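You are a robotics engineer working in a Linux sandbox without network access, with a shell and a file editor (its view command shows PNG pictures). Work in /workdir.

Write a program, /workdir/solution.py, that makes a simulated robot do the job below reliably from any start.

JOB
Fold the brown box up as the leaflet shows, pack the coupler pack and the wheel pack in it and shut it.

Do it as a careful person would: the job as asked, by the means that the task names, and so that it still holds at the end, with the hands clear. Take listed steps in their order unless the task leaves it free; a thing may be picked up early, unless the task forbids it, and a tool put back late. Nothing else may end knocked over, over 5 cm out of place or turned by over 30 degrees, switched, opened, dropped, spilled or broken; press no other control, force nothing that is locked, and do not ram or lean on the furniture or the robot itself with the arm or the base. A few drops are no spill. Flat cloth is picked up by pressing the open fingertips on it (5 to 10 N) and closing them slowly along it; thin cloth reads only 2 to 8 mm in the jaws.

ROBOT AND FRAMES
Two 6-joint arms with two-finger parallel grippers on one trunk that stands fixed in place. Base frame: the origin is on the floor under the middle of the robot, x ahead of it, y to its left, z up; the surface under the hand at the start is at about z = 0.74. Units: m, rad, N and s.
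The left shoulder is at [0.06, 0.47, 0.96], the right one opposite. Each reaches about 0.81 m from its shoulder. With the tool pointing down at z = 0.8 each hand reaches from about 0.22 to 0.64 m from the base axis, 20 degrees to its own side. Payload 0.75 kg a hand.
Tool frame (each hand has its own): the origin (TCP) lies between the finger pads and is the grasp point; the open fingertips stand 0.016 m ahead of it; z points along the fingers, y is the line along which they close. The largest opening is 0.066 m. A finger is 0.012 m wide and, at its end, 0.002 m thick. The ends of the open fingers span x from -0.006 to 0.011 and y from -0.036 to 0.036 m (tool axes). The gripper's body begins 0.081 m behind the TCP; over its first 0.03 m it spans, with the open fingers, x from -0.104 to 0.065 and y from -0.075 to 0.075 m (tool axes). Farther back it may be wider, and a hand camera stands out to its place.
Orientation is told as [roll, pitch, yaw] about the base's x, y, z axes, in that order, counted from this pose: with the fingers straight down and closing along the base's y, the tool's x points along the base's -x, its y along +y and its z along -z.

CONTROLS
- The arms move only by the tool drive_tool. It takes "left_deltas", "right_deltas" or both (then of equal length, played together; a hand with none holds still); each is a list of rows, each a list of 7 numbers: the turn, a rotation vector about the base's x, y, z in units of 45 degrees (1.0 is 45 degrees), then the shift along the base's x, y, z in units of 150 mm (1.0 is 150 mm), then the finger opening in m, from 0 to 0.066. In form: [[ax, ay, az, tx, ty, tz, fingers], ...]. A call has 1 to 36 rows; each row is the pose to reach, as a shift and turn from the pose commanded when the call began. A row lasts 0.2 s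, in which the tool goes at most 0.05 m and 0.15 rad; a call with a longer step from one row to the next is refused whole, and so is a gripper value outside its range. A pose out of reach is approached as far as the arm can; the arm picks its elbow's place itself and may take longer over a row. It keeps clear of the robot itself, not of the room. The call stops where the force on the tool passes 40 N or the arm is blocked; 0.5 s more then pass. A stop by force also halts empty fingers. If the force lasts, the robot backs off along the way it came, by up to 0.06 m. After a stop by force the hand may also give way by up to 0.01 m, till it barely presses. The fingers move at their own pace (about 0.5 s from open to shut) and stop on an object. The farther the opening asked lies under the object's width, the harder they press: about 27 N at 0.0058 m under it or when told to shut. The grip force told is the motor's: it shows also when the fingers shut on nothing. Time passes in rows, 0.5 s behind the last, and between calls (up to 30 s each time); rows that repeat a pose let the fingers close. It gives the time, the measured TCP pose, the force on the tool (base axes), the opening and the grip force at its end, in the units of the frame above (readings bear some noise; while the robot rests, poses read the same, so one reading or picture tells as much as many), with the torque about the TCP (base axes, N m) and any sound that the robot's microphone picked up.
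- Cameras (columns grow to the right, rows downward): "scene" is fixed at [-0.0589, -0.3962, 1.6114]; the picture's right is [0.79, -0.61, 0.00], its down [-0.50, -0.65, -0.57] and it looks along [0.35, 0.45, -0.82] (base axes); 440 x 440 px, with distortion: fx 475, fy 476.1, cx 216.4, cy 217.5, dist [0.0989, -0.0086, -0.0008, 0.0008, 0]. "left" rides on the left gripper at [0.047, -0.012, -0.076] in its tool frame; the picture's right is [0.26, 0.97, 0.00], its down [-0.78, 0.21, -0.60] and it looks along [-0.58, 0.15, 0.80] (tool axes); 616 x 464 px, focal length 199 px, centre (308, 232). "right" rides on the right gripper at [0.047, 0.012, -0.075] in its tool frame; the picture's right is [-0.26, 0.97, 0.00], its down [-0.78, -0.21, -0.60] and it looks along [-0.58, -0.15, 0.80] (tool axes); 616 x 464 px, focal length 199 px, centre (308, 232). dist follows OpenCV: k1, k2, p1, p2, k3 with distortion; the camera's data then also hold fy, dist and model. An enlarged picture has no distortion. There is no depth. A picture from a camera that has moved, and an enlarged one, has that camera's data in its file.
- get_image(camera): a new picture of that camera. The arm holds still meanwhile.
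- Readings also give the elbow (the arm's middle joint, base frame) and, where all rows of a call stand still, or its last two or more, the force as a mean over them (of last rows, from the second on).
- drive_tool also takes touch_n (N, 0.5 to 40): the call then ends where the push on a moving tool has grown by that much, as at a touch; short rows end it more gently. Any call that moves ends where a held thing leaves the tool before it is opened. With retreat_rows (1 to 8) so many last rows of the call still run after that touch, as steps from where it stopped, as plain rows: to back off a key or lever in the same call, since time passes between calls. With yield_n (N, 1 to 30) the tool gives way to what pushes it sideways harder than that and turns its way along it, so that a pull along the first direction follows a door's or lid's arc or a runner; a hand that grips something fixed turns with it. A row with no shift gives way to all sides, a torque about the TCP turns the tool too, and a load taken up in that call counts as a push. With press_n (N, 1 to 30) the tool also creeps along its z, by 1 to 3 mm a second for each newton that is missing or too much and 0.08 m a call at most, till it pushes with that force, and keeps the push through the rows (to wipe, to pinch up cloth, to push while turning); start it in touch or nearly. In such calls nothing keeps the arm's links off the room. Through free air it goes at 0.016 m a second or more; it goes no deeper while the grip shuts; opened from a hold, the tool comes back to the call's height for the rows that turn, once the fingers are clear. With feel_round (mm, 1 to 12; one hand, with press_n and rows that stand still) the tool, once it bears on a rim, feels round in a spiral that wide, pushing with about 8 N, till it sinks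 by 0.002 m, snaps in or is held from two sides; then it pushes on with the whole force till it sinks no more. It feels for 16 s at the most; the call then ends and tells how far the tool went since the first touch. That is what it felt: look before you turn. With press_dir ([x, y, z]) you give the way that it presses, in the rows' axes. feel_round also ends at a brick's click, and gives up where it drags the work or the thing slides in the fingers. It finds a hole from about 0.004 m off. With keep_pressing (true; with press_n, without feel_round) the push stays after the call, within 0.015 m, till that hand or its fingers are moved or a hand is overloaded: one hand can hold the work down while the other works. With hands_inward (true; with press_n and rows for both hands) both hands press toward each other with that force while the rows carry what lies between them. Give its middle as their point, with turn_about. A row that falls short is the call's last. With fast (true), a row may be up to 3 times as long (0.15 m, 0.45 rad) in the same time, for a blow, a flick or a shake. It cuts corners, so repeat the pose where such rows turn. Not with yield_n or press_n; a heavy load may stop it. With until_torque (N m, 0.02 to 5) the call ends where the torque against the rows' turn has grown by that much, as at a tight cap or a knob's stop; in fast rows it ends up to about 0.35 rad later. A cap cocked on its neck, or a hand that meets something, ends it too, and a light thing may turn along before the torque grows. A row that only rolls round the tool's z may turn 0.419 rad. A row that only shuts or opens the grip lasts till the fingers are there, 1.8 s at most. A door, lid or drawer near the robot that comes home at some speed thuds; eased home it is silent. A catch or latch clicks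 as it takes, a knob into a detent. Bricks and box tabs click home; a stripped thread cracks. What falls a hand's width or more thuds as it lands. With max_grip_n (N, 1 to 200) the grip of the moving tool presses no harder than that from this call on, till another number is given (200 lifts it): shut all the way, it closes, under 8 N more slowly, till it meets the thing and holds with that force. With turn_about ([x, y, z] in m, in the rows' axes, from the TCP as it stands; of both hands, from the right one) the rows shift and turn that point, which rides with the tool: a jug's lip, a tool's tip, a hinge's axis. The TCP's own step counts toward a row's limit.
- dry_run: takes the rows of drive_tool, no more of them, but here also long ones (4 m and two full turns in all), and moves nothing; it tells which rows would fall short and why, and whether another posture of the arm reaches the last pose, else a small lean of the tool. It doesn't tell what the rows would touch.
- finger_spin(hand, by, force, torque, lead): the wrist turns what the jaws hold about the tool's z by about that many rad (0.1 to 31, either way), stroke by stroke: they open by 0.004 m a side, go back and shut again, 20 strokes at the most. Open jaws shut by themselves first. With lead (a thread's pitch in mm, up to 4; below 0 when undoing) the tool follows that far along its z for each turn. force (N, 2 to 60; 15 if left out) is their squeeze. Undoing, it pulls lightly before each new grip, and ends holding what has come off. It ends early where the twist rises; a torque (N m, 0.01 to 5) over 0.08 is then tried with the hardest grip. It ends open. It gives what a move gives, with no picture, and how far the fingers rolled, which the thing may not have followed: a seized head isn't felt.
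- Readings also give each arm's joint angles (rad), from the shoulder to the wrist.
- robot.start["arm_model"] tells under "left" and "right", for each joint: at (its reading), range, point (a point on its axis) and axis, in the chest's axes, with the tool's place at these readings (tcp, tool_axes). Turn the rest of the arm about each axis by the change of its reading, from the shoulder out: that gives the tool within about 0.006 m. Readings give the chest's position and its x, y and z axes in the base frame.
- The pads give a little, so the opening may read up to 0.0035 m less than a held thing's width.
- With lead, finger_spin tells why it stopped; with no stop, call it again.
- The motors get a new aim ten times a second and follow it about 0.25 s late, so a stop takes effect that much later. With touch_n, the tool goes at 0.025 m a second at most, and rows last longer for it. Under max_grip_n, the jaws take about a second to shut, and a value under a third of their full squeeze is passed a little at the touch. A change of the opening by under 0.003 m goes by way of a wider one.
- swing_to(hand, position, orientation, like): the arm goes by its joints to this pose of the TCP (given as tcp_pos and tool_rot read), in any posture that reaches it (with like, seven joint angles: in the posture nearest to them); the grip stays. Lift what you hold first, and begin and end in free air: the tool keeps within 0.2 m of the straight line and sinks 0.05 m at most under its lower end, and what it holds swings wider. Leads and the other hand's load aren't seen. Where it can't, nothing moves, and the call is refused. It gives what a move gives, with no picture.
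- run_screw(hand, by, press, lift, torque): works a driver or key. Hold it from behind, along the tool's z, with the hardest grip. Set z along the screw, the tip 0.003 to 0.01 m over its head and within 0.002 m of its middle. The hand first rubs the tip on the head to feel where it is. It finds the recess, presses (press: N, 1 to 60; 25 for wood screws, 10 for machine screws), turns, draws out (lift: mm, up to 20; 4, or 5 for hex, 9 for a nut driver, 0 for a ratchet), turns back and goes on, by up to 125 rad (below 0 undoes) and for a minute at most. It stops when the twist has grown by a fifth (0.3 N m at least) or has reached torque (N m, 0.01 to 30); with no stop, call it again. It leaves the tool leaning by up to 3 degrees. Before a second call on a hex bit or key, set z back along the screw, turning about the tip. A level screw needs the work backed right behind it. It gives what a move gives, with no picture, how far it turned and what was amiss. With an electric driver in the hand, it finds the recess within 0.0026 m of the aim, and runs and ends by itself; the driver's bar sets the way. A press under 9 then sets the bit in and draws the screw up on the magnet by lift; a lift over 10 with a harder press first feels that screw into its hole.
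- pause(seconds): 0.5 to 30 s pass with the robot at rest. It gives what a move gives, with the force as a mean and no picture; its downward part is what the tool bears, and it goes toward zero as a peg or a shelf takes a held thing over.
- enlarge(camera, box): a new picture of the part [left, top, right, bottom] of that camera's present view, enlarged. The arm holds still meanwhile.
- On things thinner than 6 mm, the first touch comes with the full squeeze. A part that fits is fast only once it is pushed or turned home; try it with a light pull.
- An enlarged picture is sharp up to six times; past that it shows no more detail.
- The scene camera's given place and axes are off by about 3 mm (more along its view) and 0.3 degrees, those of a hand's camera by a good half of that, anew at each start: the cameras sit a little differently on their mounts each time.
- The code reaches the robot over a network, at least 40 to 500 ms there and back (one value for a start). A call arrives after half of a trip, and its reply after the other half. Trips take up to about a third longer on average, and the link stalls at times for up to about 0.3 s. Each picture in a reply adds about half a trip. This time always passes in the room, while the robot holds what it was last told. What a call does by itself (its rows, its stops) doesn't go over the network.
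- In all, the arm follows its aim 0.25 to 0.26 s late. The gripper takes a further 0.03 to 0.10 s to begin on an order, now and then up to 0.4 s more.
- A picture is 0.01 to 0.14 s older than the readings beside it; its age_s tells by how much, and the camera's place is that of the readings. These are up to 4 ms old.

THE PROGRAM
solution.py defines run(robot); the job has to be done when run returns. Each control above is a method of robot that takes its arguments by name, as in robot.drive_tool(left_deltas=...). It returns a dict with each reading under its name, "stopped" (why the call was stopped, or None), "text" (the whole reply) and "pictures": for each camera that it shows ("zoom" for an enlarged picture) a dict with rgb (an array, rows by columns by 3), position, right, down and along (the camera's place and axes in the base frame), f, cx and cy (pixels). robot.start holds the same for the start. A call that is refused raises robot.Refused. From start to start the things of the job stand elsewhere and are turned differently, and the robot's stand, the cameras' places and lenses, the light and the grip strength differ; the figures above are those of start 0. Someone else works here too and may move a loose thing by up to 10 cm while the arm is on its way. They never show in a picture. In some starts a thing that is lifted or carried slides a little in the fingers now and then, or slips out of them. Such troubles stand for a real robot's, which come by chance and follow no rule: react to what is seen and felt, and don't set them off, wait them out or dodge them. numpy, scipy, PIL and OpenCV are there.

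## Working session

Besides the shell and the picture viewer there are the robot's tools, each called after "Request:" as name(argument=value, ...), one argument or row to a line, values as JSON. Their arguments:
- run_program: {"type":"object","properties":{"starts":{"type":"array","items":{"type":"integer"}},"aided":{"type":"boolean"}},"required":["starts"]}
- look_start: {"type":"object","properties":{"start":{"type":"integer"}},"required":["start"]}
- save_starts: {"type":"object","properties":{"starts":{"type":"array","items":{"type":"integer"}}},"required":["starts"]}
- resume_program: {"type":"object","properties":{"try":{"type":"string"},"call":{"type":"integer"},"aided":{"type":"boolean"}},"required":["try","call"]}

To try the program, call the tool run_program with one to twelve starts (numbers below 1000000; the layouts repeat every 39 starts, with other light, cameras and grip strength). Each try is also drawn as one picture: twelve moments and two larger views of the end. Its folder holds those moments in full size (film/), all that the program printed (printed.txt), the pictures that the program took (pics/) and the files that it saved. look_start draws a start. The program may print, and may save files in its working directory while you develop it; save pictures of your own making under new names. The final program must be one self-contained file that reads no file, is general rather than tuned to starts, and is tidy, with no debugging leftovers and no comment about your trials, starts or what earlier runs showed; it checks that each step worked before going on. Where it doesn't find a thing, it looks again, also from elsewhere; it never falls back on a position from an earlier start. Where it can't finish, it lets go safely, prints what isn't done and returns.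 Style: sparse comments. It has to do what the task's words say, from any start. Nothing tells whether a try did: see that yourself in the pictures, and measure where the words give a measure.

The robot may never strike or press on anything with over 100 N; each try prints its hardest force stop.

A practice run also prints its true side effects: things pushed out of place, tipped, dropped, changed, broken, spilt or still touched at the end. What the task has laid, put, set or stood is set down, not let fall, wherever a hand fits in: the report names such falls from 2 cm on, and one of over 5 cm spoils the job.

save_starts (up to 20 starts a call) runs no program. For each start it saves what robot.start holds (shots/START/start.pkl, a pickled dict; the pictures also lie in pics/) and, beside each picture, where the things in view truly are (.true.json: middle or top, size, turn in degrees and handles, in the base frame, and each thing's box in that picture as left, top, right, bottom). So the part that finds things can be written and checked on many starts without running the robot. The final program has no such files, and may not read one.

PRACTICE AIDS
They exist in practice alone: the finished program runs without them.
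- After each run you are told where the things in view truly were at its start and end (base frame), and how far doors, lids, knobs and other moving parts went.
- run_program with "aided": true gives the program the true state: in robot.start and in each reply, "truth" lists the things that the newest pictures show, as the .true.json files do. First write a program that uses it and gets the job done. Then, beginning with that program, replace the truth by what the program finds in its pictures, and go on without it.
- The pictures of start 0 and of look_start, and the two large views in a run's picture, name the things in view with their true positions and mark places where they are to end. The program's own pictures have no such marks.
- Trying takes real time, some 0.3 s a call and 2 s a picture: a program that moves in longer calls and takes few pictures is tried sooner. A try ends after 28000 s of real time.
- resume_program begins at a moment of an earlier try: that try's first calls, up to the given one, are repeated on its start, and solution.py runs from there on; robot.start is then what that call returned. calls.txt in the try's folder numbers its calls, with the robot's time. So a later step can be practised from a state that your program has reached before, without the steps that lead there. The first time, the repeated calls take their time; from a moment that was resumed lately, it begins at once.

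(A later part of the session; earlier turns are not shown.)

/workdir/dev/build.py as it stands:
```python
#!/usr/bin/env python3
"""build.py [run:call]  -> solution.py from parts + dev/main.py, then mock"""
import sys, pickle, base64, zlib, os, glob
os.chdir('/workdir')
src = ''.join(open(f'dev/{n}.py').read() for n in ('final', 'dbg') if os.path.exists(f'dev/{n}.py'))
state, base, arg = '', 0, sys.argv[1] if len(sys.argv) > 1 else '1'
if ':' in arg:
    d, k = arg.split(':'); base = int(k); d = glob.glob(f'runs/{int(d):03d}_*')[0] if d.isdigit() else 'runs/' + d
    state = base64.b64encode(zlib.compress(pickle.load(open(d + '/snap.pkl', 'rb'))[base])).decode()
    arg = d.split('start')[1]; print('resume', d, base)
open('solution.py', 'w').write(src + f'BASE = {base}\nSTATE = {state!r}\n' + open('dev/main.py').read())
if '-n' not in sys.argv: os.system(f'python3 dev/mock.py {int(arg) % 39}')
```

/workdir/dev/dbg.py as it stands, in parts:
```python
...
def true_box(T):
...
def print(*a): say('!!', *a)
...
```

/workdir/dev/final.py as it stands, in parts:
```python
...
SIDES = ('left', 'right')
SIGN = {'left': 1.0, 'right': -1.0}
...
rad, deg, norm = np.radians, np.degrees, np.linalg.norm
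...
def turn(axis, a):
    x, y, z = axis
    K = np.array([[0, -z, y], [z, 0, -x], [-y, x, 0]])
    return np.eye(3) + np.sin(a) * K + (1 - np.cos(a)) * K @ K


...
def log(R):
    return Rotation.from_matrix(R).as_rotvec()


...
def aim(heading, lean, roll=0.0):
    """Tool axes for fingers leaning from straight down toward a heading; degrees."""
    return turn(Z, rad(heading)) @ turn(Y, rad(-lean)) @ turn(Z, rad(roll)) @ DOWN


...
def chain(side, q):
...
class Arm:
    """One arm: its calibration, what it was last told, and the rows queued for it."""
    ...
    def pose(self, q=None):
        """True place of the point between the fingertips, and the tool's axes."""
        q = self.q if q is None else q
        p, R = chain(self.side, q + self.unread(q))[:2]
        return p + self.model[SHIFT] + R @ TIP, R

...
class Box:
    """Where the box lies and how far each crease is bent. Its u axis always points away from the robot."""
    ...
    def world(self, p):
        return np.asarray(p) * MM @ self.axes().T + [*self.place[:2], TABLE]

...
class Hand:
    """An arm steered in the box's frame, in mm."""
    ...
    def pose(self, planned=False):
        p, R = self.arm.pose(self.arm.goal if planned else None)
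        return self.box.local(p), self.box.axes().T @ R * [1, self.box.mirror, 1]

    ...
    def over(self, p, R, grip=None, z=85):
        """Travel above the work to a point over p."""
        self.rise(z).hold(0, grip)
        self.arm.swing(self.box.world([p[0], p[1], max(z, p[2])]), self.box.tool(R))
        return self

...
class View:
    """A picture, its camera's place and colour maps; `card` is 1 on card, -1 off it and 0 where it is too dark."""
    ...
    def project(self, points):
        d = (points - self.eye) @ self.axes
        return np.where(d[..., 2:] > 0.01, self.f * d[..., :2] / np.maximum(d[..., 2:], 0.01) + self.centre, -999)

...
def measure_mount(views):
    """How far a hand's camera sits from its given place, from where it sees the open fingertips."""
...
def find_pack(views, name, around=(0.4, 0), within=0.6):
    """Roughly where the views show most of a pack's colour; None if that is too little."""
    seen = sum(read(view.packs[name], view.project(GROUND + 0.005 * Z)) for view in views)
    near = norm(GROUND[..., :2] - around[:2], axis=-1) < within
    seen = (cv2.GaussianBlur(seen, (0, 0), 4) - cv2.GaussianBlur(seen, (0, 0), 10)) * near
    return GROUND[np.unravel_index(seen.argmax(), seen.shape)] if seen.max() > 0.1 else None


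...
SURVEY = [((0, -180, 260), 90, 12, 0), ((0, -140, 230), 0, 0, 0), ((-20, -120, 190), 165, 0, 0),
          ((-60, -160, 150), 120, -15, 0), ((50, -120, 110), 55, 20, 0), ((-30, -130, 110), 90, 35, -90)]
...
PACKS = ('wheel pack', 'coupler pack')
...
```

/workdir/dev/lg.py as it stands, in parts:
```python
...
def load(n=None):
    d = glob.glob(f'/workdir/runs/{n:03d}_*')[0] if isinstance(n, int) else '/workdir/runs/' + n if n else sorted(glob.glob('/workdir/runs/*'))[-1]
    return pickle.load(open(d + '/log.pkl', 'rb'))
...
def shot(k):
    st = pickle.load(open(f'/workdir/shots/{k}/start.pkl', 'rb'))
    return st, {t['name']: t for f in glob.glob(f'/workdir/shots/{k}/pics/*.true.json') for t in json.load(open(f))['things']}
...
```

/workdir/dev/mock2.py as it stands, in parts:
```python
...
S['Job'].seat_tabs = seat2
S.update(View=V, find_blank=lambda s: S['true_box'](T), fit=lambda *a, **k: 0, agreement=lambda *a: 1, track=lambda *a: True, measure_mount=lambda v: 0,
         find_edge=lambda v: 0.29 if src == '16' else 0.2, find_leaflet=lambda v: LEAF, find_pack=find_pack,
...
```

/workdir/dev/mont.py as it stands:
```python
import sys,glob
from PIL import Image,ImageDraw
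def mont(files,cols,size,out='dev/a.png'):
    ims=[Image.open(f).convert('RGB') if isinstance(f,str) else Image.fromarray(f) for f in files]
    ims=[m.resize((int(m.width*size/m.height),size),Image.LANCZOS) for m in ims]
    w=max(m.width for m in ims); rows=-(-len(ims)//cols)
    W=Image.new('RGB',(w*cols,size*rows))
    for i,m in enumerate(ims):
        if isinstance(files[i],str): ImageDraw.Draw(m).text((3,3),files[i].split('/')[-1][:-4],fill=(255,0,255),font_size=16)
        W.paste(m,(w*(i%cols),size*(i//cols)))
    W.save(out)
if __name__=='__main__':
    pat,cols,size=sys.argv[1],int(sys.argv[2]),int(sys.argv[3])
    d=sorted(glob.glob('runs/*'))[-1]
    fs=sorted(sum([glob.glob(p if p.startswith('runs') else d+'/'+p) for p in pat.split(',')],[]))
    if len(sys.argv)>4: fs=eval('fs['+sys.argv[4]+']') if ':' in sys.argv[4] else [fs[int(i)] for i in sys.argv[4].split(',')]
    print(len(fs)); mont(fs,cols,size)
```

Request:
run_program(
  starts=[1039,2006,2123,2140,2028,2026,2015,2071],
  aided=true,
)

```text
start 1039: the program ran to its end; ended at 765 s after 265 calls; force stops 0; side effects: none; picture: runs/080_start1039/film.png
truly, at the start (base frame, m): brown box middle [0.342, -0.017, 0.741], turned -11.0 degrees; coupler pack middle [0.325, 0.496, 0.748], turned 76.0 degrees; brown box inside top [0.343, -0.015, 0.743], turned -11.0 degrees; wheel pack middle [0.455, -0.334, 0.748], turned 162.0 degrees; brown box front wall middle [0.323, -0.11, 0.741], turned to -0.0 degrees (shut 90.0, open 0.0); brown box lid middle [0.379, 0.164, 0.741], turned to -0.0 degrees (shut 90.0, open 0.0); brown box wall top middle [0.318, -0.138, 0.741], turned to -0.0 degrees (shut 90.0, open 0.0); brown box inner wall middle [0.312, -0.166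, 0.741], turned to -0.0 degrees (shut 90.0, open 0.0); brown box back wall middle [0.361, 0.076, 0.741], turned to -0.0 degrees (shut 90.0, open 0.0); brown box lid flap middle [0.395, 0.247, 0.741], turned to 0.0 degrees (shut 90.0, open 0.0); brown box right lid wing middle [0.488, 0.145, 0.741], turned to 0.0 degrees (shut 90.0, open 0.0); brown box right front ear middle [0.443, -0.134, 0.741], turned to -0.0 degrees (shut 90.0, open 0.0); brown box left lid wing middle [0.27, 0.189, 0.741], turned to 0.0 degrees (shut 90.0, open 0.0); brown box left front ear middle [0.204, -0.086, 0.741], turned to -0.0 degrees (shut 90.0, open 0.0); brown box right side middle [0.462, -0.041, 0.741], turned to 0.0 degrees (shut 90.0, open 0.0); brown box right back ear middle [0.48, 0.051, 0.741], turned to 0.0 degrees (shut 90.0, open 0.0)
truly, at the end (base frame, m): brown box wall top middle [0.358, -0.089, 0.793], turned to 87.5 degrees (shut 90.0, open 0.0); brown box front wall middle [0.358, -0.092, 0.767], turned to 89.4 degrees (shut 90.0, open 0.0); brown box lid flap middle [0.358, -0.08, 0.769], turned to 86.2 degrees (shut 90.0, open 0.0); brown box inner wall middle [0.358, -0.085, 0.768], turned to 91.7 degrees (shut 90.0, open 0.0); brown box lid middle [0.361, -0.016, 0.791], turned to 93.5 degrees (shut 90.0, open 0.0); brown box right side middle [0.457, -0.027, 0.767], turned to 89.9 degrees (shut 90.0, open 0.0); brown box left side middle [0.264, -0.019, 0.767], turned to 89.9 degrees (shut 90.0, open 0.0); brown box back wall middle [0.363, 0.047, 0.767], turned to 87.6 degrees (shut 90.0, open 0.0); box leaflet middle [0.692, 0.042, 0.873], turned -85.0 degrees
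truly, parts that move: brown box front wall turns from 90 (shut) to 0 (open) degrees: -0 at the start, -3.3 to 90.5 on the way, 89.4 at the end; brown box lid turns from 90 (shut) to 0 (open) degrees: -0 at the start, -4.5 to 94.7 on the way, 93.5 at the end; brown box wall top turns from 90 (shut) to 0 (open) degrees: -0 at the start, -0.1 to 97.5 on the way, 87.5 at the end; brown box inner wall turns from 90 (shut) to 0 (open) degrees: -0 at the start, -0 to 110 on the way, 91.7 at the end; brown box back wall turns from 90 (shut) to 0 (open) degrees: -0 at the start, -2.8 to 90.5 on the way, 87.6 at the end; brown box lid flap turns from 90 (shut) to 0 (open) degrees: 0 at the start, -34.2 to 122.5 on the way, 86.2 at the end; brown box right lid wing turns from 90 (shut) to 0 (open) degrees: 0 at the start, 0 to 153.1 on the way, 89.9 at the end; brown box right front ear turns from 90 (shut) to 0 (open) degrees: -0 at the start, -68.9 to 142.2 on the way, 89.6 at the end

start 2006: the program ran to its end; ended at 735 s after 254 calls; force stops 0; side effects: none; picture: runs/080_start2006/film.png
truly, at the start (base frame, m): brown box middle [0.392, -0.106, 0.741], turned 37.0 degrees; coupler pack middle [0.541, 0.415, 0.748], turned 36.0 degrees; brown box inside top [0.391, -0.105, 0.743], turned 37.0 degrees; wheel pack middle [0.417, -0.464, 0.748], turned 12.0 degrees; brown box left front ear middle [0.352, -0.256, 0.741], turned to -0.0 degrees (shut 90.0, open 0.0); brown box left side middle [0.294, -0.18, 0.741], turned to 0.0 degrees (shut 90.0, open 0.0); brown box right lid wing middle [0.368, 0.11, 0.741], turned to 0.0 degrees (shut 90.0, open 0.0); brown box wall top middle [0.466, -0.205, 0.741], turned to -0.0 degrees (shut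 90.0, open 0.0); brown box front wall middle [0.449, -0.182, 0.741], turned to -0.0 degrees (shut 90.0, open 0.0); brown box inner wall middle [0.483, -0.228, 0.741], turned to -0.0 degrees (shut 90.0, open 0.0); brown box lid middle [0.281, 0.041, 0.741], turned to -0.0 degrees (shut 90.0, open 0.0); brown box right back ear middle [0.433, 0.042, 0.741], turned to 0.0 degrees (shut 90.0, open 0.0); brown box lid flap middle [0.23, 0.109, 0.741], turned to 0.0 degrees (shut 90.0, open 0.0); brown box back wall middle [0.335, -0.031, 0.741], turned to -0.0 degrees (shut 90.0, open 0.0); brown box left back ear middle [0.238, -0.105, 0.741], turned to 0.0 degrees (shut 90.0, open 0.0); brown box left lid wing middle [0.19, -0.024, 0.741], turned to 0.0 degrees (shut 90.0, open 0.0)
truly, at the end (base frame, m): brown box wall top middle [0.362, -0.079, 0.793], turned to 89.0 degrees (shut 90.0, open 0.0); brown box front wall middle [0.362, -0.083, 0.767], turned to 89.4 degrees (shut 90.0, open 0.0); brown box lid flap middle [0.362, -0.071, 0.769], turned to 86.2 degrees (shut 90.0, open 0.0); brown box inner wall middle [0.362, -0.076, 0.768], turned to 90.2 degrees (shut 90.0, open 0.0); brown box lid middle [0.361, -0.006, 0.791], turned to 93.6 degrees (shut 90.0, open 0.0); brown box left lid wing middle [0.269, -0.01, 0.772], turned to 89.3 degrees (shut 90.0, open 0.0); brown box left side middle [0.265, -0.014, 0.767], turned to 89.9 degrees (shut 90.0, open 0.0); brown box right side middle [0.458, -0.012, 0.767], turned to 90.0 degrees (shut 90.0, open 0.0); brown box back wall middle [0.361, 0.057, 0.767], turned to 87.6 degrees (shut 90.0, open 0.0); box leaflet middle [0.738, -0.079, 0.873], turned -79.0 degrees
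truly, parts that move: brown box left front ear turns from 90 (shut) to 0 (open) degrees: -0 at the start, -60.6 to 142.9 on the way, 89.6 at the end; brown box left side turns from 90 (shut) to 0 (open) degrees: 0 at the start, 0 to 155.4 on the way, 89.9 at the end; brown box right lid wing turns from 90 (shut) to 0 (open) degrees: 0 at the start, 0 to 151.2 on the way, 88.8 at the end; brown box wall top turns from 90 (shut) to 0 (open) degrees: -0 at the start, -0.1 to 97.1 on the way, 89 at the end; brown box front wall turns from 90 (shut) to 0 (open) degrees: -0 at the start, -2 to 90.5 on the way, 89.4 at the end; brown box inner wall turns from 90 (shut) to 0 (open) degrees: -0 at the start, -0 to 109.4 on the way, 90.2 at the end; brown box lid turns from 90 (shut) to 0 (open) degrees: -0 at the start, -6.2 to 94 on the way, 93.6 at the end; brown box right back ear turns from 90 (shut) to 0 (open) degrees: 0 at the start, -73.1 to 148.2 on the way, 90 at the end

start 2123: the program ran to its end; ended at 700 s after 233 calls; force stops 0; side effects: none; picture: runs/080_start2123/film.png
truly, at the start (base frame, m): brown box middle [0.392, -0.106, 0.741], turned 37.0 degrees; coupler pack middle [0.541, 0.415, 0.748], turned 36.0 degrees; brown box inside top [0.391, -0.105, 0.743], turned 37.0 degrees; wheel pack middle [0.417, -0.464, 0.748], turned 12.0 degrees; brown box inner wall middle [0.483, -0.228, 0.741], turned to -0.0 degrees (shut 90.0, open 0.0); brown box wall top middle [0.466, -0.205, 0.741], turned to -0.0 degrees (shut 90.0, open 0.0); brown box front wall middle [0.449, -0.182, 0.741], turned to -0.0 degrees (shut 90.0, open 0.0); brown box left front ear middle [0.352, -0.256, 0.741], turned to -0.0 degrees (shut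 90.0, open 0.0); brown box right lid wing middle [0.368, 0.11, 0.741], turned to 0.0 degrees (shut 90.0, open 0.0); brown box left side middle [0.294, -0.18, 0.741], turned to 0.0 degrees (shut 90.0, open 0.0); brown box lid middle [0.281, 0.041, 0.741], turned to -0.0 degrees (shut 90.0, open 0.0); brown box right front ear middle [0.547, -0.109, 0.741], turned to -0.0 degrees (shut 90.0, open 0.0); brown box right back ear middle [0.433, 0.042, 0.741], turned to 0.0 degrees (shut 90.0, open 0.0); brown box lid flap middle [0.23, 0.109, 0.741], turned to 0.0 degrees (shut 90.0, open 0.0); brown box back wall middle [0.335, -0.031, 0.741], turned to -0.0 degrees (shut 90.0, open 0.0); brown box right side middle [0.489, -0.033, 0.741], turned to -0.0 degrees (shut 90.0, open 0.0)
truly, at the end (base frame, m): brown box wall top middle [0.36, -0.073, 0.793], turned to 89.0 degrees (shut 90.0, open 0.0); brown box front wall middle [0.36, -0.077, 0.767], turned to 89.4 degrees (shut 90.0, open 0.0); brown box lid flap middle [0.36, -0.065, 0.769], turned to 86.3 degrees (shut 90.0, open 0.0); brown box inner wall middle [0.36, -0.069, 0.768], turned to 90.2 degrees (shut 90.0, open 0.0); brown box lid middle [0.363, 0.0, 0.791], turned to 93.4 degrees (shut 90.0, open 0.0); brown box right side middle [0.459, -0.011, 0.767], turned to 89.9 degrees (shut 90.0, open 0.0); brown box left side middle [0.266, -0.003, 0.767], turned to 90.1 degrees (shut 90.0, open 0.0); brown box back wall middle [0.366, 0.063, 0.767], turned to 87.6 degrees (shut 90.0, open 0.0); box leaflet middle [0.738, -0.079, 0.873], turned -79.0 degrees
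truly, parts that move: brown box inner wall turns from 90 (shut) to 0 (open) degrees: -0 at the start, -0 to 109.3 on the way, 90.2 at the end; brown box wall top turns from 90 (shut) to 0 (open) degrees: -0 at the start, -0 to 97.3 on the way, 89 at the end; brown box front wall turns from 90 (shut) to 0 (open) degrees: -0 at the start, -1.8 to 90.6 on the way, 89.4 at the end; brown box left front ear turns from 90 (shut) to 0 (open) degrees: -0 at the start, -69.1 to 142.8 on the way, 89.6 at the end; brown box right lid wing turns from 90 (shut) to 0 (open) degrees: 0 at the start, 0 to 151.6 on the way, 89 at the end; brown box left side turns from 90 (shut) to 0 (open) degrees: 0 at the start, 0 to 158 on the way, 90.1 at the end; brown box lid turns from 90 (shut) to 0 (open) degrees: -0 at the start, -4.9 to 93.4 on the way, 93.4 at the end; brown box right front ear turns from 90 (shut) to 0 (open) degrees: -0 at the start, -44.5 to 142.3 on the way, 89.6 at the end

start 2140: the program ran to its end; ended at 740 s after 248 calls; force stops 0; side effects: none; picture: runs/080_start2140/film.png
truly, at the start (base frame, m): brown box middle [0.386, -0.103, 0.741], turned -3.0 degrees; coupler pack middle [0.477, 0.303, 0.748], turned -16.0 degrees; brown box inside top [0.386, -0.102, 0.743], turned -3.0 degrees; wheel pack middle [0.624, -0.408, 0.748], turned 154.0 degrees; brown box lid middle [0.394, 0.081, 0.741], turned to -0.0 degrees (shut 90.0, open 0.0); brown box left lid wing middle [0.283, 0.089, 0.741], turned to 0.0 degrees (shut 90.0, open 0.0); brown box back wall middle [0.39, -0.009, 0.741], turned to -0.0 degrees (shut 90.0, open 0.0); brown box left back ear middle [0.268, -0.003, 0.741], turned to 0.0 degrees (shut 90.0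, open 0.0); brown box lid flap middle [0.398, 0.166, 0.741], turned to 0.0 degrees (shut 90.0, open 0.0); brown box right lid wing middle [0.505, 0.079, 0.741], turned to 0.0 degrees (shut 90.0, open 0.0); brown box right back ear middle [0.512, -0.015, 0.741], turned to 0.0 degrees (shut 90.0, open 0.0); brown box left side middle [0.263, -0.098, 0.741], turned to 0.0 degrees (shut 90.0, open 0.0); brown box right side middle [0.508, -0.109, 0.741], turned to 0.0 degrees (shut 90.0, open 0.0); brown box front wall middle [0.381, -0.198, 0.741], turned to -0.0 degrees (shut 90.0, open 0.0); brown box left front ear middle [0.259, -0.192, 0.741], turned to -0.0 degrees (shut 90.0, open 0.0); brown box wall top middle [0.38, -0.227, 0.741], turned to -0.0 degrees (shut 90.0, open 0.0)
truly, at the end (base frame, m): brown box wall top middle [0.366, -0.087, 0.793], turned to 88.3 degrees (shut 90.0, open 0.0); brown box front wall middle [0.366, -0.09, 0.767], turned to 89.4 degrees (shut 90.0, open 0.0); brown box inner wall middle [0.366, -0.083, 0.768], turned to 90.9 degrees (shut 90.0, open 0.0); brown box lid flap middle [0.366, -0.078, 0.769], turned to 86.1 degrees (shut 90.0, open 0.0); brown box lid middle [0.365, -0.014, 0.791], turned to 93.6 degrees (shut 90.0, open 0.0); brown box left lid wing middle [0.274, -0.017, 0.772], turned to 90.3 degrees (shut 90.0, open 0.0); brown box left side middle [0.269, -0.022, 0.767], turned to 89.9 degrees (shut 90.0, open 0.0); brown box right side middle [0.462, -0.02, 0.767], turned to 89.8 degrees (shut 90.0, open 0.0); brown box back wall middle [0.365, 0.05, 0.767], turned to 87.6 degrees (shut 90.0, open 0.0); box leaflet middle [0.761, -0.09, 0.873], turned -98.0 degrees
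truly, parts that move: brown box lid turns from 90 (shut) to 0 (open) degrees: -0 at the start, -6.5 to 93.6 on the way, 93.6 at the end; brown box left lid wing turns from 90 (shut) to 0 (open) degrees: 0 at the start, 0 to 153.9 on the way, 90.3 at the end; brown box back wall turns from 90 (shut) to 0 (open) degrees: -0 at the start, -3.4 to 90.5 on the way, 87.6 at the end; brown box left back ear turns from 90 (shut) to 0 (open) degrees: 0 at the start, -69.1 to 150.9 on the way, 90 at the end; brown box lid flap turns from 90 (shut) to 0 (open) degrees: 0 at the start, -24.8 to 120.9 on the way, 86.1 at the end; brown box right lid wing turns from 90 (shut) to 0 (open) degrees: 0 at the start, 0 to 153.1 on the way, 89.9 at the end; brown box right back ear turns from 90 (shut) to 0 (open) degrees: 0 at the start, -48.9 to 148.6 on the way, 90 at the end; brown box left side turns from 90 (shut) to 0 (open) degrees: 0 at the start, 0 to 158 on the way, 89.9 at the end

start 2028: the program ran to its end; ended at 752 s after 250 calls; force stops 0; side effects: none; picture: runs/080_start2028/film.png
truly, at the start (base frame, m): brown box middle [0.331, -0.067, 0.741], turned 9.0 degrees; coupler pack middle [0.415, 0.407, 0.748], turned 114.0 degrees; brown box inside top [0.331, -0.065, 0.743], turned 9.0 degrees; wheel pack middle [0.339, -0.337, 0.748], turned 120.0 degrees; brown box front wall middle [0.346, -0.161, 0.741], turned to -0.0 degrees (shut 90.0, open 0.0); brown box wall top middle [0.35, -0.189, 0.741], turned to -0.0 degrees (shut 90.0, open 0.0); brown box inner wall middle [0.354, -0.217, 0.741], turned to -0.0 degrees (shut 90.0, open 0.0); brown box left front ear middle [0.225, -0.18, 0.741], turned to -0.0 degrees (shut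 90.0, open 0.0); brown box left side middle [0.21, -0.086, 0.741], turned to 0.0 degrees (shut 90.0, open 0.0); brown box right front ear middle [0.466, -0.142, 0.741], turned to -0.0 degrees (shut 90.0, open 0.0); brown box right side middle [0.452, -0.048, 0.741], turned to 0.0 degrees (shut 90.0, open 0.0); brown box lid middle [0.303, 0.115, 0.741], turned to -0.0 degrees (shut 90.0, open 0.0); brown box back wall middle [0.316, 0.027, 0.741], turned to -0.0 degrees (shut 90.0, open 0.0); brown box right lid wing middle [0.412, 0.135, 0.741], turned to 0.0 degrees (shut 90.0, open 0.0); brown box lid flap middle [0.29, 0.199, 0.741], turned to 0.0 degrees (shut 90.0, open 0.0); brown box right back ear middle [0.437, 0.045, 0.741], turned to 0.0 degrees (shut 90.0, open 0.0)
truly, at the end (base frame, m): brown box wall top middle [0.366, -0.083, 0.793], turned to 87.8 degrees (shut 90.0, open 0.0); brown box front wall middle [0.366, -0.086, 0.767], turned to 89.4 degrees (shut 90.0, open 0.0); brown box lid flap middle [0.367, -0.074, 0.769], turned to 86.3 degrees (shut 90.0, open 0.0); brown box inner wall middle [0.366, -0.079, 0.768], turned to 91.4 degrees (shut 90.0, open 0.0); brown box lid middle [0.37, -0.01, 0.791], turned to 93.4 degrees (shut 90.0, open 0.0); brown box left lid wing middle [0.278, -0.008, 0.772], turned to 90.4 degrees (shut 90.0, open 0.0); brown box left side middle [0.273, -0.013, 0.767], turned to 89.9 degrees (shut 90.0, open 0.0); brown box right side middle [0.466, -0.021, 0.767], turned to 89.9 degrees (shut 90.0, open 0.0); brown box back wall middle [0.372, 0.053, 0.767], turned to 87.6 degrees (shut 90.0, open 0.0); box leaflet middle [0.651, 0.021, 0.873], turned -101.0 degrees
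truly, parts that move: brown box front wall turns from 90 (shut) to 0 (open) degrees: -0 at the start, -3.7 to 90.5 on the way, 89.4 at the end; brown box wall top turns from 90 (shut) to 0 (open) degrees: -0 at the start, -0.1 to 97.4 on the way, 87.8 at the end; brown box inner wall turns from 90 (shut) to 0 (open) degrees: -0 at the start, -0 to 109.4 on the way, 91.4 at the end; brown box left front ear turns from 90 (shut) to 0 (open) degrees: -0 at the start, -60.6 to 143.4 on the way, 89.6 at the end; brown box left side turns from 90 (shut) to 0 (open) degrees: 0 at the start, 0 to 155.4 on the way, 89.9 at the end; brown box right front ear turns from 90 (shut) to 0 (open) degrees: -0 at the start, -58 to 142.7 on the way, 89.6 at the end; brown box right side turns from 90 (shut) to 0 (open) degrees: 0 at the start, 0 to 154.8 on the way, 89.9 at the end; brown box lid turns from 90 (shut) to 0 (open) degrees: -0 at the start, -3.3 to 93.4 on the way, 93.4 at the end

start 2026: the program ran to its end; ended at 734 s after 243 calls; force stops 0; side effects: none; picture: runs/080_start2026/film.png
truly, at the start (base frame, m): brown box middle [0.291, -0.096, 0.741], turned 4.0 degrees; coupler pack middle [0.33, 0.28, 0.748], turned 27.0 degrees; brown box inside top [0.291, -0.095, 0.743], turned 4.0 degrees; wheel pack middle [0.369, -0.378, 0.748], turned 176.0 degrees; brown box right lid wing middle [0.388, 0.099, 0.741], turned to 0.0 degrees (shut 90.0, open 0.0); brown box lid middle [0.277, 0.087, 0.741], turned to 0.0 degrees (shut 90.0, open 0.0); brown box right back ear middle [0.405, 0.007, 0.741], turned to 0.0 degrees (shut 90.0, open 0.0); brown box back wall middle [0.284, -0.002, 0.741], turned to -0.0 degrees (shut 90.0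, open 0.0); brown box lid flap middle [0.271, 0.172, 0.741], turned to 0.0 degrees (shut 90.0, open 0.0); brown box right side middle [0.413, -0.087, 0.741], turned to 0.0 degrees (shut 90.0, open 0.0); brown box left lid wing middle [0.166, 0.082, 0.741], turned to 0.0 degrees (shut 90.0, open 0.0); brown box left back ear middle [0.162, -0.012, 0.741], turned to 0.0 degrees (shut 90.0, open 0.0); brown box inner wall middle [0.302, -0.248, 0.741], turned to -0.0 degrees (shut 90.0, open 0.0); brown box right front ear middle [0.42, -0.182, 0.741], turned to -0.0 degrees (shut 90.0, open 0.0); brown box wall top middle [0.3, -0.22, 0.741], turned to -0.0 degrees (shut 90.0, open 0.0); brown box front wall middle [0.298, -0.191, 0.741], turned to -0.0 degrees (shut 90.0, open 0.0)
truly, at the end (base frame, m): brown box wall top middle [0.362, -0.08, 0.793], turned to 87.9 degrees (shut 90.0, open 0.0); brown box front wall middle [0.362, -0.084, 0.767], turned to 89.4 degrees (shut 90.0, open 0.0); brown box lid flap middle [0.362, -0.072, 0.77], turned to 86.5 degrees (shut 90.0, open 0.0); brown box inner wall middle [0.362, -0.077, 0.768], turned to 91.3 degrees (shut 90.0, open 0.0); brown box lid middle [0.365, -0.007, 0.792], turned to 93.2 degrees (shut 90.0, open 0.0); brown box left lid wing middle [0.273, -0.006, 0.772], turned to 89.6 degrees (shut 90.0, open 0.0); brown box right side middle [0.461, -0.019, 0.767], turned to 89.9 degrees (shut 90.0, open 0.0); brown box left side middle [0.268, -0.01, 0.767], turned to 89.9 degrees (shut 90.0, open 0.0); brown box back wall middle [0.368, 0.056, 0.767], turned to 87.6 degrees (shut 90.0, open 0.0); box leaflet middle [0.675, 0.019, 0.873], turned -80.0 degrees
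truly, parts that move: brown box right lid wing turns from 90 (shut) to 0 (open) degrees: 0 at the start, 0 to 157 on the way, 91.9 at the end; brown box lid turns from 90 (shut) to 0 (open) degrees: 0 at the start, -4.4 to 93.9 on the way, 93.2 at the end; brown box right back ear turns from 90 (shut) to 0 (open) degrees: 0 at the start, -72.5 to 148.2 on the way, 89.8 at the end; brown box back wall turns from 90 (shut) to 0 (open) degrees: -0 at the start, -1.8 to 90.5 on the way, 87.6 at the end; brown box lid flap turns from 90 (shut) to 0 (open) degrees: 0 at the start, -26.6 to 118.9 on the way, 86.5 at the end; brown box right side turns from 90 (shut) to 0 (open) degrees: 0 at the start, 0 to 159.1 on the way, 89.9 at the end; brown box left lid wing turns from 90 (shut) to 0 (open) degrees: 0 at the start, 0 to 152.5 on the way, 89.6 at the end; brown box left back ear turns from 90 (shut) to 0 (open) degrees: 0 at the start, -71.4 to 151.4 on the way, 89.8 at the end

start 2015: the program ran to its end; ended at 736 s after 252 calls; force stops 0; side effects: none; picture: runs/080_start2015/film.png
truly, at the start (base frame, m): brown box middle [0.319, -0.12, 0.741], turned -24.0 degrees; coupler pack middle [0.394, 0.269, 0.748], turned 142.0 degrees; brown box inside top [0.32, -0.118, 0.743], turned -24.0 degrees; wheel pack middle [0.344, -0.409, 0.748], turned -171.0 degrees; brown box right front ear middle [0.391, -0.257, 0.741], turned to -0.0 degrees (shut 90.0, open 0.0); brown box inner wall middle [0.257, -0.258, 0.741], turned to -0.0 degrees (shut 90.0, open 0.0); brown box wall top middle [0.268, -0.233, 0.741], turned to -0.0 degrees (shut 90.0, open 0.0); brown box front wall middle [0.28, -0.206, 0.741], turned to -0.0 degrees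 (shut 90.0, open 0.0); brown box right side middle [0.431, -0.17, 0.741], turned to 0.0 degrees (shut 90.0, open 0.0); brown box left back ear middle [0.247, 0.016, 0.741], turned to 0.0 degrees (shut 90.0, open 0.0); brown box left lid wing middle [0.295, 0.097, 0.741], turned to 0.0 degrees (shut 90.0, open 0.0); brown box back wall middle [0.358, -0.034, 0.741], turned to -0.0 degrees (shut 90.0, open 0.0); brown box lid middle [0.395, 0.048, 0.741], turned to -0.0 degrees (shut 90.0, open 0.0); brown box left side middle [0.208, -0.07, 0.741], turned to 0.0 degrees (shut 90.0, open 0.0); blue lead middle [0.501, -0.582, 0.743]; brown box right back ear middle [0.469, -0.084, 0.741], turned to 0.0 degrees (shut 90.0, open 0.0)
truly, at the end (base frame, m): brown box wall top middle [0.365, -0.086, 0.793], turned to 88.6 degrees (shut 90.0, open 0.0); brown box lid flap middle [0.365, -0.078, 0.771], turned to 87.0 degrees (shut 90.0, open 0.0); brown box front wall middle [0.365, -0.09, 0.767], turned to 89.4 degrees (shut 90.0, open 0.0); brown box inner wall middle [0.365, -0.083, 0.768], turned to 90.6 degrees (shut 90.0, open 0.0); brown box lid middle [0.369, -0.013, 0.792], turned to 92.7 degrees (shut 90.0, open 0.0); brown box left lid wing middle [0.277, -0.012, 0.773], turned to 90.0 degrees (shut 90.0, open 0.0); brown box left side middle [0.272, -0.016, 0.767], turned to 89.7 degrees (shut 90.0, open 0.0); brown box right side middle [0.465, -0.026, 0.767], turned to 89.7 degrees (shut 90.0, open 0.0); brown box back wall middle [0.372, 0.05, 0.767], turned to 87.5 degrees (shut 90.0, open 0.0); box leaflet middle [0.661, -0.066, 0.873], turned -92.0 degrees
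truly, parts that move: brown box right front ear turns from 90 (shut) to 0 (open) degrees: -0 at the start, -72.3 to 142.5 on the way, 89.6 at the end; brown box inner wall turns from 90 (shut) to 0 (open) degrees: -0 at the start, -0 to 109.6 on the way, 90.6 at the end; brown box wall top turns from 90 (shut) to 0 (open) degrees: -0 at the start, -0.1 to 97.1 on the way, 88.6 at the end; brown box front wall turns from 90 (shut) to 0 (open) degrees: -0 at the start, -3.7 to 90.5 on the way, 89.4 at the end; brown box right side turns from 90 (shut) to 0 (open) degrees: 0 at the start, 0 to 159.1 on the way, 89.7 at the end; brown box left back ear turns from 90 (shut) to 0 (open) degrees: 0 at the start, -56.7 to 150.4 on the way, 89.4 at the end; brown box left lid wing turns from 90 (shut) to 0 (open) degrees: 0 at the start, 0 to 153.2 on the way, 90 at the end; brown box back wall turns from 90 (shut) to 0 (open) degrees: -0 at the start, -2.1 to 90.5 on the way, 87.5 at the end

start 2071: the program ran to its end; ended at 758 s after 280 calls; force stops 0; side effects: none; picture: runs/080_start2071/film.png
truly, at the start (base frame, m): brown box middle [0.399, 0.007, 0.741], turned -23.0 degrees; coupler pack middle [0.347, 0.333, 0.748], turned 90.0 degrees; brown box inside top [0.399, 0.009, 0.743], turned -23.0 degrees; wheel pack middle [0.423, -0.285, 0.748], turned -15.0 degrees; brown box left lid wing middle [0.369, 0.223, 0.741], turned to 0.0 degrees (shut 90.0, open 0.0); brown box left back ear middle [0.323, 0.141, 0.741], turned to 0.0 degrees (shut 90.0, open 0.0); brown box lid middle [0.47, 0.177, 0.741], turned to -0.0 degrees (shut 90.0, open 0.0); brown box left front ear middle [0.249, -0.033, 0.741], turned to -0.0 degrees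 (shut 90.0, open 0.0); brown box back wall middle [0.435, 0.094, 0.741], turned to -0.0 degrees (shut 90.0, open 0.0); brown box wall top middle [0.351, -0.107, 0.741], turned to -0.0 degrees (shut 90.0, open 0.0); brown box inner wall middle [0.34, -0.133, 0.741], turned to -0.0 degrees (shut 90.0, open 0.0); brown box front wall middle [0.362, -0.08, 0.741], turned to -0.0 degrees (shut 90.0, open 0.0); brown box lid flap middle [0.503, 0.255, 0.741], turned to 0.0 degrees (shut 90.0, open 0.0); brown box left side middle [0.286, 0.055, 0.741], turned to 0.0 degrees (shut 90.0, open 0.0); brown box right lid wing middle [0.574, 0.137, 0.741], turned to 0.0 degrees (shut 90.0, open 0.0); brown box right front ear middle [0.474, -0.128, 0.741], turned to -0.0 degrees (shut 90.0, open 0.0)
truly, at the end (base frame, m): brown box wall top middle [0.368, -0.085, 0.793], turned to 88.4 degrees (shut 90.0, open 0.0); brown box front wall middle [0.368, -0.088, 0.767], turned to 89.4 degrees (shut 90.0, open 0.0); brown box inner wall middle [0.368, -0.081, 0.768], turned to 90.8 degrees (shut 90.0, open 0.0); brown box lid flap middle [0.368, -0.076, 0.768], turned to 85.9 degrees (shut 90.0, open 0.0); brown box lid middle [0.371, -0.012, 0.791], turned to 93.8 degrees (shut 90.0, open 0.0); brown box left lid wing middle [0.279, -0.01, 0.772], turned to 90.7 degrees (shut 90.0, open 0.0); brown box left side middle [0.275, -0.014, 0.767], turned to 90.0 degrees (shut 90.0, open 0.0); brown box right side middle [0.467, -0.023, 0.767], turned to 89.9 degrees (shut 90.0, open 0.0); brown box back wall middle [0.374, 0.051, 0.767], turned to 87.6 degrees (shut 90.0, open 0.0); box leaflet middle [0.724, 0.065, 0.873], turned -92.0 degrees
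truly, parts that move: brown box left lid wing turns from 90 (shut) to 0 (open) degrees: 0 at the start, 0 to 155.2 on the way, 90.7 at the end; brown box left back ear turns from 90 (shut) to 0 (open) degrees: 0 at the start, -71.6 to 150 on the way, 89.6 at the end; brown box lid turns from 90 (shut) to 0 (open) degrees: -0 at the start, -7.5 to 94.6 on the way, 93.8 at the end; brown box left front ear turns from 90 (shut) to 0 (open) degrees: -0 at the start, -71.7 to 143 on the way, 89.6 at the end; brown box back wall turns from 90 (shut) to 0 (open) degrees: -0 at the start, -3.6 to 90.5 on the way, 87.6 at the end; brown box wall top turns from 90 (shut) to 0 (open) degrees: -0 at the start, -0.3 to 97.2 on the way, 88.4 at the end; brown box inner wall turns from 90 (shut) to 0 (open) degrees: -0 at the start, -0 to 110 on the way, 90.8 at the end; brown box front wall turns from 90 (shut) to 0 (open) degrees: -0 at the start, -3.8 to 90.5 on the way, 89.4 at the end
```

```bash
cd /workdir && python3 dev/s.py 80 | cut -c1-330; grep -h "^==" runs/080_start1039/notes.txt runs/080_start2071/notes.txt; grep "^## " runs/080_start1039/notes.txt | cut -c1-110; sed -i "s/find_blank=lambda s: S\['true_box'\](T)/guess_blank=lambda s: [S['true_box'](T)]/" dev/mock.py dev/mock2.py; python3 dev/build.py 1039 | tail -2 | cut -c1-300; cp dev/final.py solution.py; cp dev/final.py dev/bak1/final_080.py
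```

```text
080_start1039 DONE qmin 0.85 survey@18 slide@23 sidex2@40 slide@45 sidex4@76 earx2@94 centre@101 earx2@119 rock@127 centre@134 front@150 tabs@164 back@174 wingx2@195 flap@205 carryx3@254 lid@265
     140 stopped in row 4 (right hand): the held thing left the tool; the commanded pose is now the measured one
      While trying to pack the coupler pack: the coupler pack has moved.
080_start2006 DONE qmin 0.82 survey@18 slidex2@28 sidex2@46 slide@51 sidex2@69 earx2@87 centre@94 earx2@112 rock@120 centre@127 front@143 tabs@148 back@158 wingx2@179 flap@190 carryx3@243 lid@254
     133 stopped in row 4 (right hand): the held thing left the tool; the commanded pose is now the measured one
     202 stopped in row 10 (right hand): the held thing left the tool; the commanded pose is now the measured one
      While trying to pack the wheel pack: a hand was stopped on its way.
080_start2015 DONE qmin 0.85 survey@18 carry@35 slide@40 sidex2@58 slide@63 sidex2@80 earx2@98 centre@105 earx2@123 rock@131 front@150 tabs@164 back@174 wingx2@195 flap@205 carryx2@241 lid@252
     137 stopped in row 5 (right hand): the held thing left the tool; the commanded pose is now the measured one
080_start2026 DONE qmin 0.84 survey@18 carry@35 slide@40 sidex2@58 slide@63 sidex2@81 earx2@99 centre@106 earx2@124 rock@132 front@151 tabs@156 back@166 wingx2@187 flap@197 carryx2@232 lid@243
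     138 stopped in row 5 (right hand): the held thing left the tool; the commanded pose is now the measured one
080_start2028 DONE qmin 0.85 survey@18 slide@23 sidex2@40 slide@45 sidex2@59 slide@64 sidex2@81 earx2@99 centre@106 earx2@124 rock@132 centre@139 front@158 tabs@163 back@173 wingx2@194 flap@204 carryx2@239 lid@250
     145 stopped in row 5 (right hand): the held thing left the tool; the commanded pose is now the measured one
080_start2071 DONE qmin 0.73 survey@18 carry@35 slidex3@50 side@57 slide@62 side@72 slide@77 sidex3@98 slide@103 side@113 earx2@131 centre@138 earx2@156 rock@164 centre@171 front@187 tabs@192 back@202 wingx2@223 flap@233 carryx2@269 lid@280
     177 stopped in row 5 (right hand): the held thing left the tool; the commanded pose is now the measured one
080_start2123 DONE qmin 0.82 survey@18 slidex2@28 sidex2@45 slide@50 sidex2@67 earx2@85 centre@92 earx2@110 rock@118 centre@125 front@141 tabs@146 back@156 wingx2@177 flap@187 carryx2@222 lid@233
     131 stopped in row 4 (right hand): the held thing left the tool; the commanded pose is now the measured one
080_start2140 DONE qmin 0.78 survey@18 carry@35 slide@40 sidex2@57 slide@62 sidex2@79 earx2@97 centre@104 earx2@122 rock@130 centre@137 front@155 tabs@160 back@170 wingx2@191 flap@201 carryx2@237 lid@248
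== 211 w [ 103. -310.    8.] yaw 161 tilt 0 true [ 104. -311.    8.] yaw 162 tilt 0
== 229 c [-54. 512.   8.] yaw 76 tilt 0 true [-57. 513.   8.] yaw 76 tilt 0
== 242 c [-97. 450.   8.] yaw 82 tilt 0 true [-99. 450.   8.] yaw 81 tilt 0
== 24 c [-170.  281.    8.] yaw 90 tilt 0 true [-174.  280.    8.] yaw 90 tilt 0
== 239 w [  65. -267.    8.] yaw 166 tilt 0 true [  65. -270.    8.] yaw 165 tilt 0
== 257 c [-38. 361.  11.] yaw 64 tilt 4 true [-42. 360.   8.] yaw 64 tilt 0
## survey 18 t22 at 345 -19 -11.4 err 2.5 -1.9 0.1 q0.86/12
## edge 0.2 leaflet [ 623. -194.  587.  224.] [array([ 450., -325.]), array([325., 480.])]
## look 23 t38 at 366 -26 -2.3 err 1.9 -1.6 0.1 q0.96/2
## look 30 t61 at 362 -26 -4.5 err 2.5 -1.2 0.1 q0.95/2
## look 40 t101 at 356 -29 -7.1 err 2.8 -1.5 0.1 q0.92/2 fs=93 ffe=-33 fbe=-33
## look 45 t110 at 401 -9 -0.1 err 2.2 -1.5 -0.1 q0.89/2
## look 52 t133 at 399 -7 -0.1 err 1.9 -1.8 -0.0 q0.91/2
## look 59 t155 at 398 -4 -0.0 err 2.5 -1.3 -0.0 q0.91/2
## look 66 t178 at 398 -1 0.1 err 2.3 -1.6 -0.0 q0.91/2
## look 76 t217 at 396 2 0.1 err 2.2 -1.5 0.1 q0.87/2 ns=92 nfe=-28 nbe=-27
## look 85 t252 at 397 2 0.3 err 2.4 -1.6 -0.0 q0.88/2 nfe=107(84)
## look 94 t289 at 396 2 0.2 err 2.5 -1.9 0.1 q0.90/2 nbe=99(88)
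## look 101 t299 at 368 2 -2.7 err 3.1 -1.9 0.1 q0.91/2
## look 110 t330 at 369 3 -2.8 err 2.7 -1.7 0.0 q0.91/2 fbe=93(-34)
## look 119 t362 at 369 4 -2.7 err 3.0 -1.7 0.1 q0.94/2 ffe=92(83)
## look 127 t382 at 370 7 -5.1 err 2.0 -1.0 0.1 q0.93/2 front=18
## look 134 t392 at 366 -9 -2.8 err 2.5 -0.8 0.0 q0.92/2
## look 150 t429 at 367 -12 -2.3 err 3.2 -1.4 0.1 q0.89/2 ffe=92 nfe=107(90) front=93(90) top=47(70) inner=125
## look 164 t461 at 364 -12 -2.2 err 3.5 -1.1 0.2 q0.88/2 top=50(91) inner=139(89)
## look 174 t497 at 366 -13 -2.2 err 3.4 -1.4 0.3 q0.88/2 back=39
## look 185 t544 at 367 -17 -2.0 err 2.8 -1.7 0.1 q0.85/2 fw=91
## look 195 t586 at 367 -18 -2.1 err 3.3 -2.3 0.2 q0.88/2 nw=92 flap=-6(-2)
## look 205 t620 at 366 -21 -2.0 err 3.0 -1.9 0.1 q0.87/2 back=29 flap=70
## look 223 t657 at 364 -21 -2.3 err 2.8 -1.8 0.1 q0.88/2
## look 236 t685 at 364 -21 -2.2 err 2.7 -2.2 0.1 q0.87/2
## look 254 t726 at 364 -21 -2.2 err 2.9 -1.9 0.1 q0.87/2 fbe=93(88)
## look 265 t765 at 364 -25 -2.3 err 3.1 -2.5 -0.1 q0.87/2 back=88 lid=88(94) fw=73(90) nw=72(90) flap=100(86)
## DONE
fold_lid/let_go_front:1127 hands -4@0/24
 mock 623 s
```

```bash
cd /workdir/dev && cat > t12.py <<'E'
from lg import *
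np.set_printoptions(precision=4)
import collections
S=collections.defaultdict(list)
for k in sorted(int(d.split('/')[-1]) for d in glob.glob('/workdir/shots/*')):
    st,T=shot(k)
    S['table'].append([T['brown box']['foot_top_z'][0],*T['brown box']['size']]); S['chest'].append(st['chest position'])
    for n in PACKS:
        if n in T: S[n].append(T[n]['size'])
    for s in SIDES:
        a=Arm(s,st); p=st['pictures'][s]; v=View(p,a)
        S['fk'].append(chain(s,a.q)[0]-st[s+'_tcp_pos']); S['q'].append(a.q); S['tcp'].append(np.abs(st[s+'_tcp_pos'])); S['w'].append([a.width])
        S['cam'].append([p['f'],p['cx'],p['cy'],*p['rgb'].shape,'dist' in p]); S['mount '+s].append(measure_mount([v])*1000)
        for n in PACKS:
            if n in T:
                c=np.array(T[n]['centre']); px=v.project(c)
                if 40<px[0]<576 and 30<px[1]<130: S['seen '+n].append([find_pack([v],n,c,0.08) is not None])
    S['scene'].append([st['pictures']['scene']['f'],*st['pictures']['scene']['rgb'].shape,'dist' in st['pictures']['scene']])
    S['m'].append([hash(str(st['pictures']['scene'].get('model')))%97])
for k,v in S.items(): v=np.array(v,float); print(k,len(v),v.min(0),v.max(0),*( [v.mean(0),v.std(0)] if k[:4] in('moun','seen') else []))
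E
PYTHONPATH=.:$PYTHONPATH python3 t12.py
```

```text
table 219 [0.74  0.193 0.138 0.003] [0.74  0.193 0.138 0.003]
chest 219 [-0.0003 -0.0003  0.9597] [0.0003 0.0004 0.9603]
wheel pack 219 [0.075 0.05  0.017] [0.075 0.05  0.017]
coupler pack 216 [0.075 0.05  0.017] [0.075 0.05  0.017]
fk 438 [-0.0009 -0.0008 -0.001 ] [0.0008 0.0008 0.0008]
q 438 [-1.115 -0.119  0.358 -0.003  1.279 -1.114] [1.075 0.829 1.85  0.003 2.011 1.073]
tcp 438 [0.2294 0.0006 0.9454] [0.4829 0.7872 1.0776]
w 438 [0.0659] [0.0661]
cam 438 [199.2 308.  232.  464.  616.    3.    0. ] [199.2 308.  232.  464.  616.    3.    0. ]
mount left 219 [ -6.8621  -6.0794 -16.2959] [8.6234 4.3269 5.7885] [ 0.3324  0.3562 -0.1109] [2.1983 1.2272 2.8296]
mount right 219 [ -6.015   -4.8361 -15.3309] [8.1318 3.5222 3.8371] [ 0.262   0.0116 -0.5955] [1.6871 1.2504 2.4569]
seen wheel pack 50 [1.] [1.] [1.] [0.]
scene 219 [321.6 440.  440.    3.    1. ] [587.9 440.  440.    3.    1. ]
m 219 [87.] [87.]
seen coupler pack 11 [1.] [1.] [1.] [0.]
```

```bash
cd /workdir/dev && cat > t13.py <<'E'
from lg import *
np.set_printoptions(precision=3)
import collections
lay=collections.defaultdict(dict); ks=sorted(int(d.split('/')[-1]) for d in glob.glob('/workdir/shots/*')); ST={}
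for k in ks:
    st,T=shot(k); lay[k%39].update(T); st.pop('pictures'); ST[k]=st
print({n:(t['size'],t['foot_top_z']) for n,t in lay[0].items() if not n.startswith('brown') and 'lead' not in n and t.get('foot_top_z') and t['foot_top_z'][1]>0.77})
out=[]
for k in ks:
    T=lay[k%39]; tb=true_box({'brown box':T['brown box']}); middle=np.clip(tb.world(55*Y)[1],-.06,.06)
    for s in SIDES:
        a=Arm(s,ST[k]); p,*how=SURVEY[-1]; Hand(a,Box(0.36,middle,0,-SIGN[s])).over(p,aim(*how),66)
        pts=[]
        for q,_,_ in a.rows:
            p,R=a.pose(q); pts+= [p+R@v for v in ([0,.036,0],[0,-.036,0],[-.104,.075,-.1],[-.104,-.075,-.1],[.065,.075,-.1],[.065,-.075,-.1])]
        pts=np.array(pts)
        for n,t in T.items():
            if n.startswith('brown') or not t.get('foot_top_z') or t['foot_top_z'][1]<0.77: continue
            d=(pts-t['centre'])@turn(Z,rad(t.get('yaw') or 0)); gap=norm(np.maximum(abs(d)-np.array(t['size'])/2,0),axis=1)
            out.append((round(gap.min(),3),round(gap[:6].min(),3),k,s,n,int(gap.argmin())//6,len(a.rows)))
for sel in (lambda o:'leaflet' in o[4],lambda o:'leaflet' not in o[4]):
    for o in sorted(filter(sel,out))[:6]: print(*o)
M=[]
for f in glob.glob('/workdir/runs/0[5-8]*/log.pkl'):
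    if int(f.split('/')[-2][:3])<57: continue
    L=pickle.load(open(f,'rb'))
    if len(L)>30: M+=[L[-1][3][s]['mount']*1000 for s in SIDES]
M=np.array(M); print(len(M),M.min(0),M.max(0),M.std(0))
E
PYTHONPATH=.:$PYTHONPATH python3 t13.py | cut -c1-900
```

```text
{}
0.034 0.111 15 right box leaflet 3 8
0.041 0.07 2043 right box leaflet 2 7
0.048 0.081 54 right box leaflet 2 7
0.052 0.065 2082 left box leaflet 2 12
0.055 0.076 15 left box leaflet 2 12
0.056 0.056 2013 right box leaflet 0 8
82 [-4.365 -2.043 -3.089] [3.595 3.346 3.952] [1.454 1.04  1.513]
```

```bash
cd /workdir && cp dev/final.py solution.py && awk 'length>120' solution.py | wc -l && python3 -m pyflakes solution.py 2>&1 | head -3; python3 -c "import solution; print('ok')"
```

```text
0
python3.13: No module named pyflakes
ok
```

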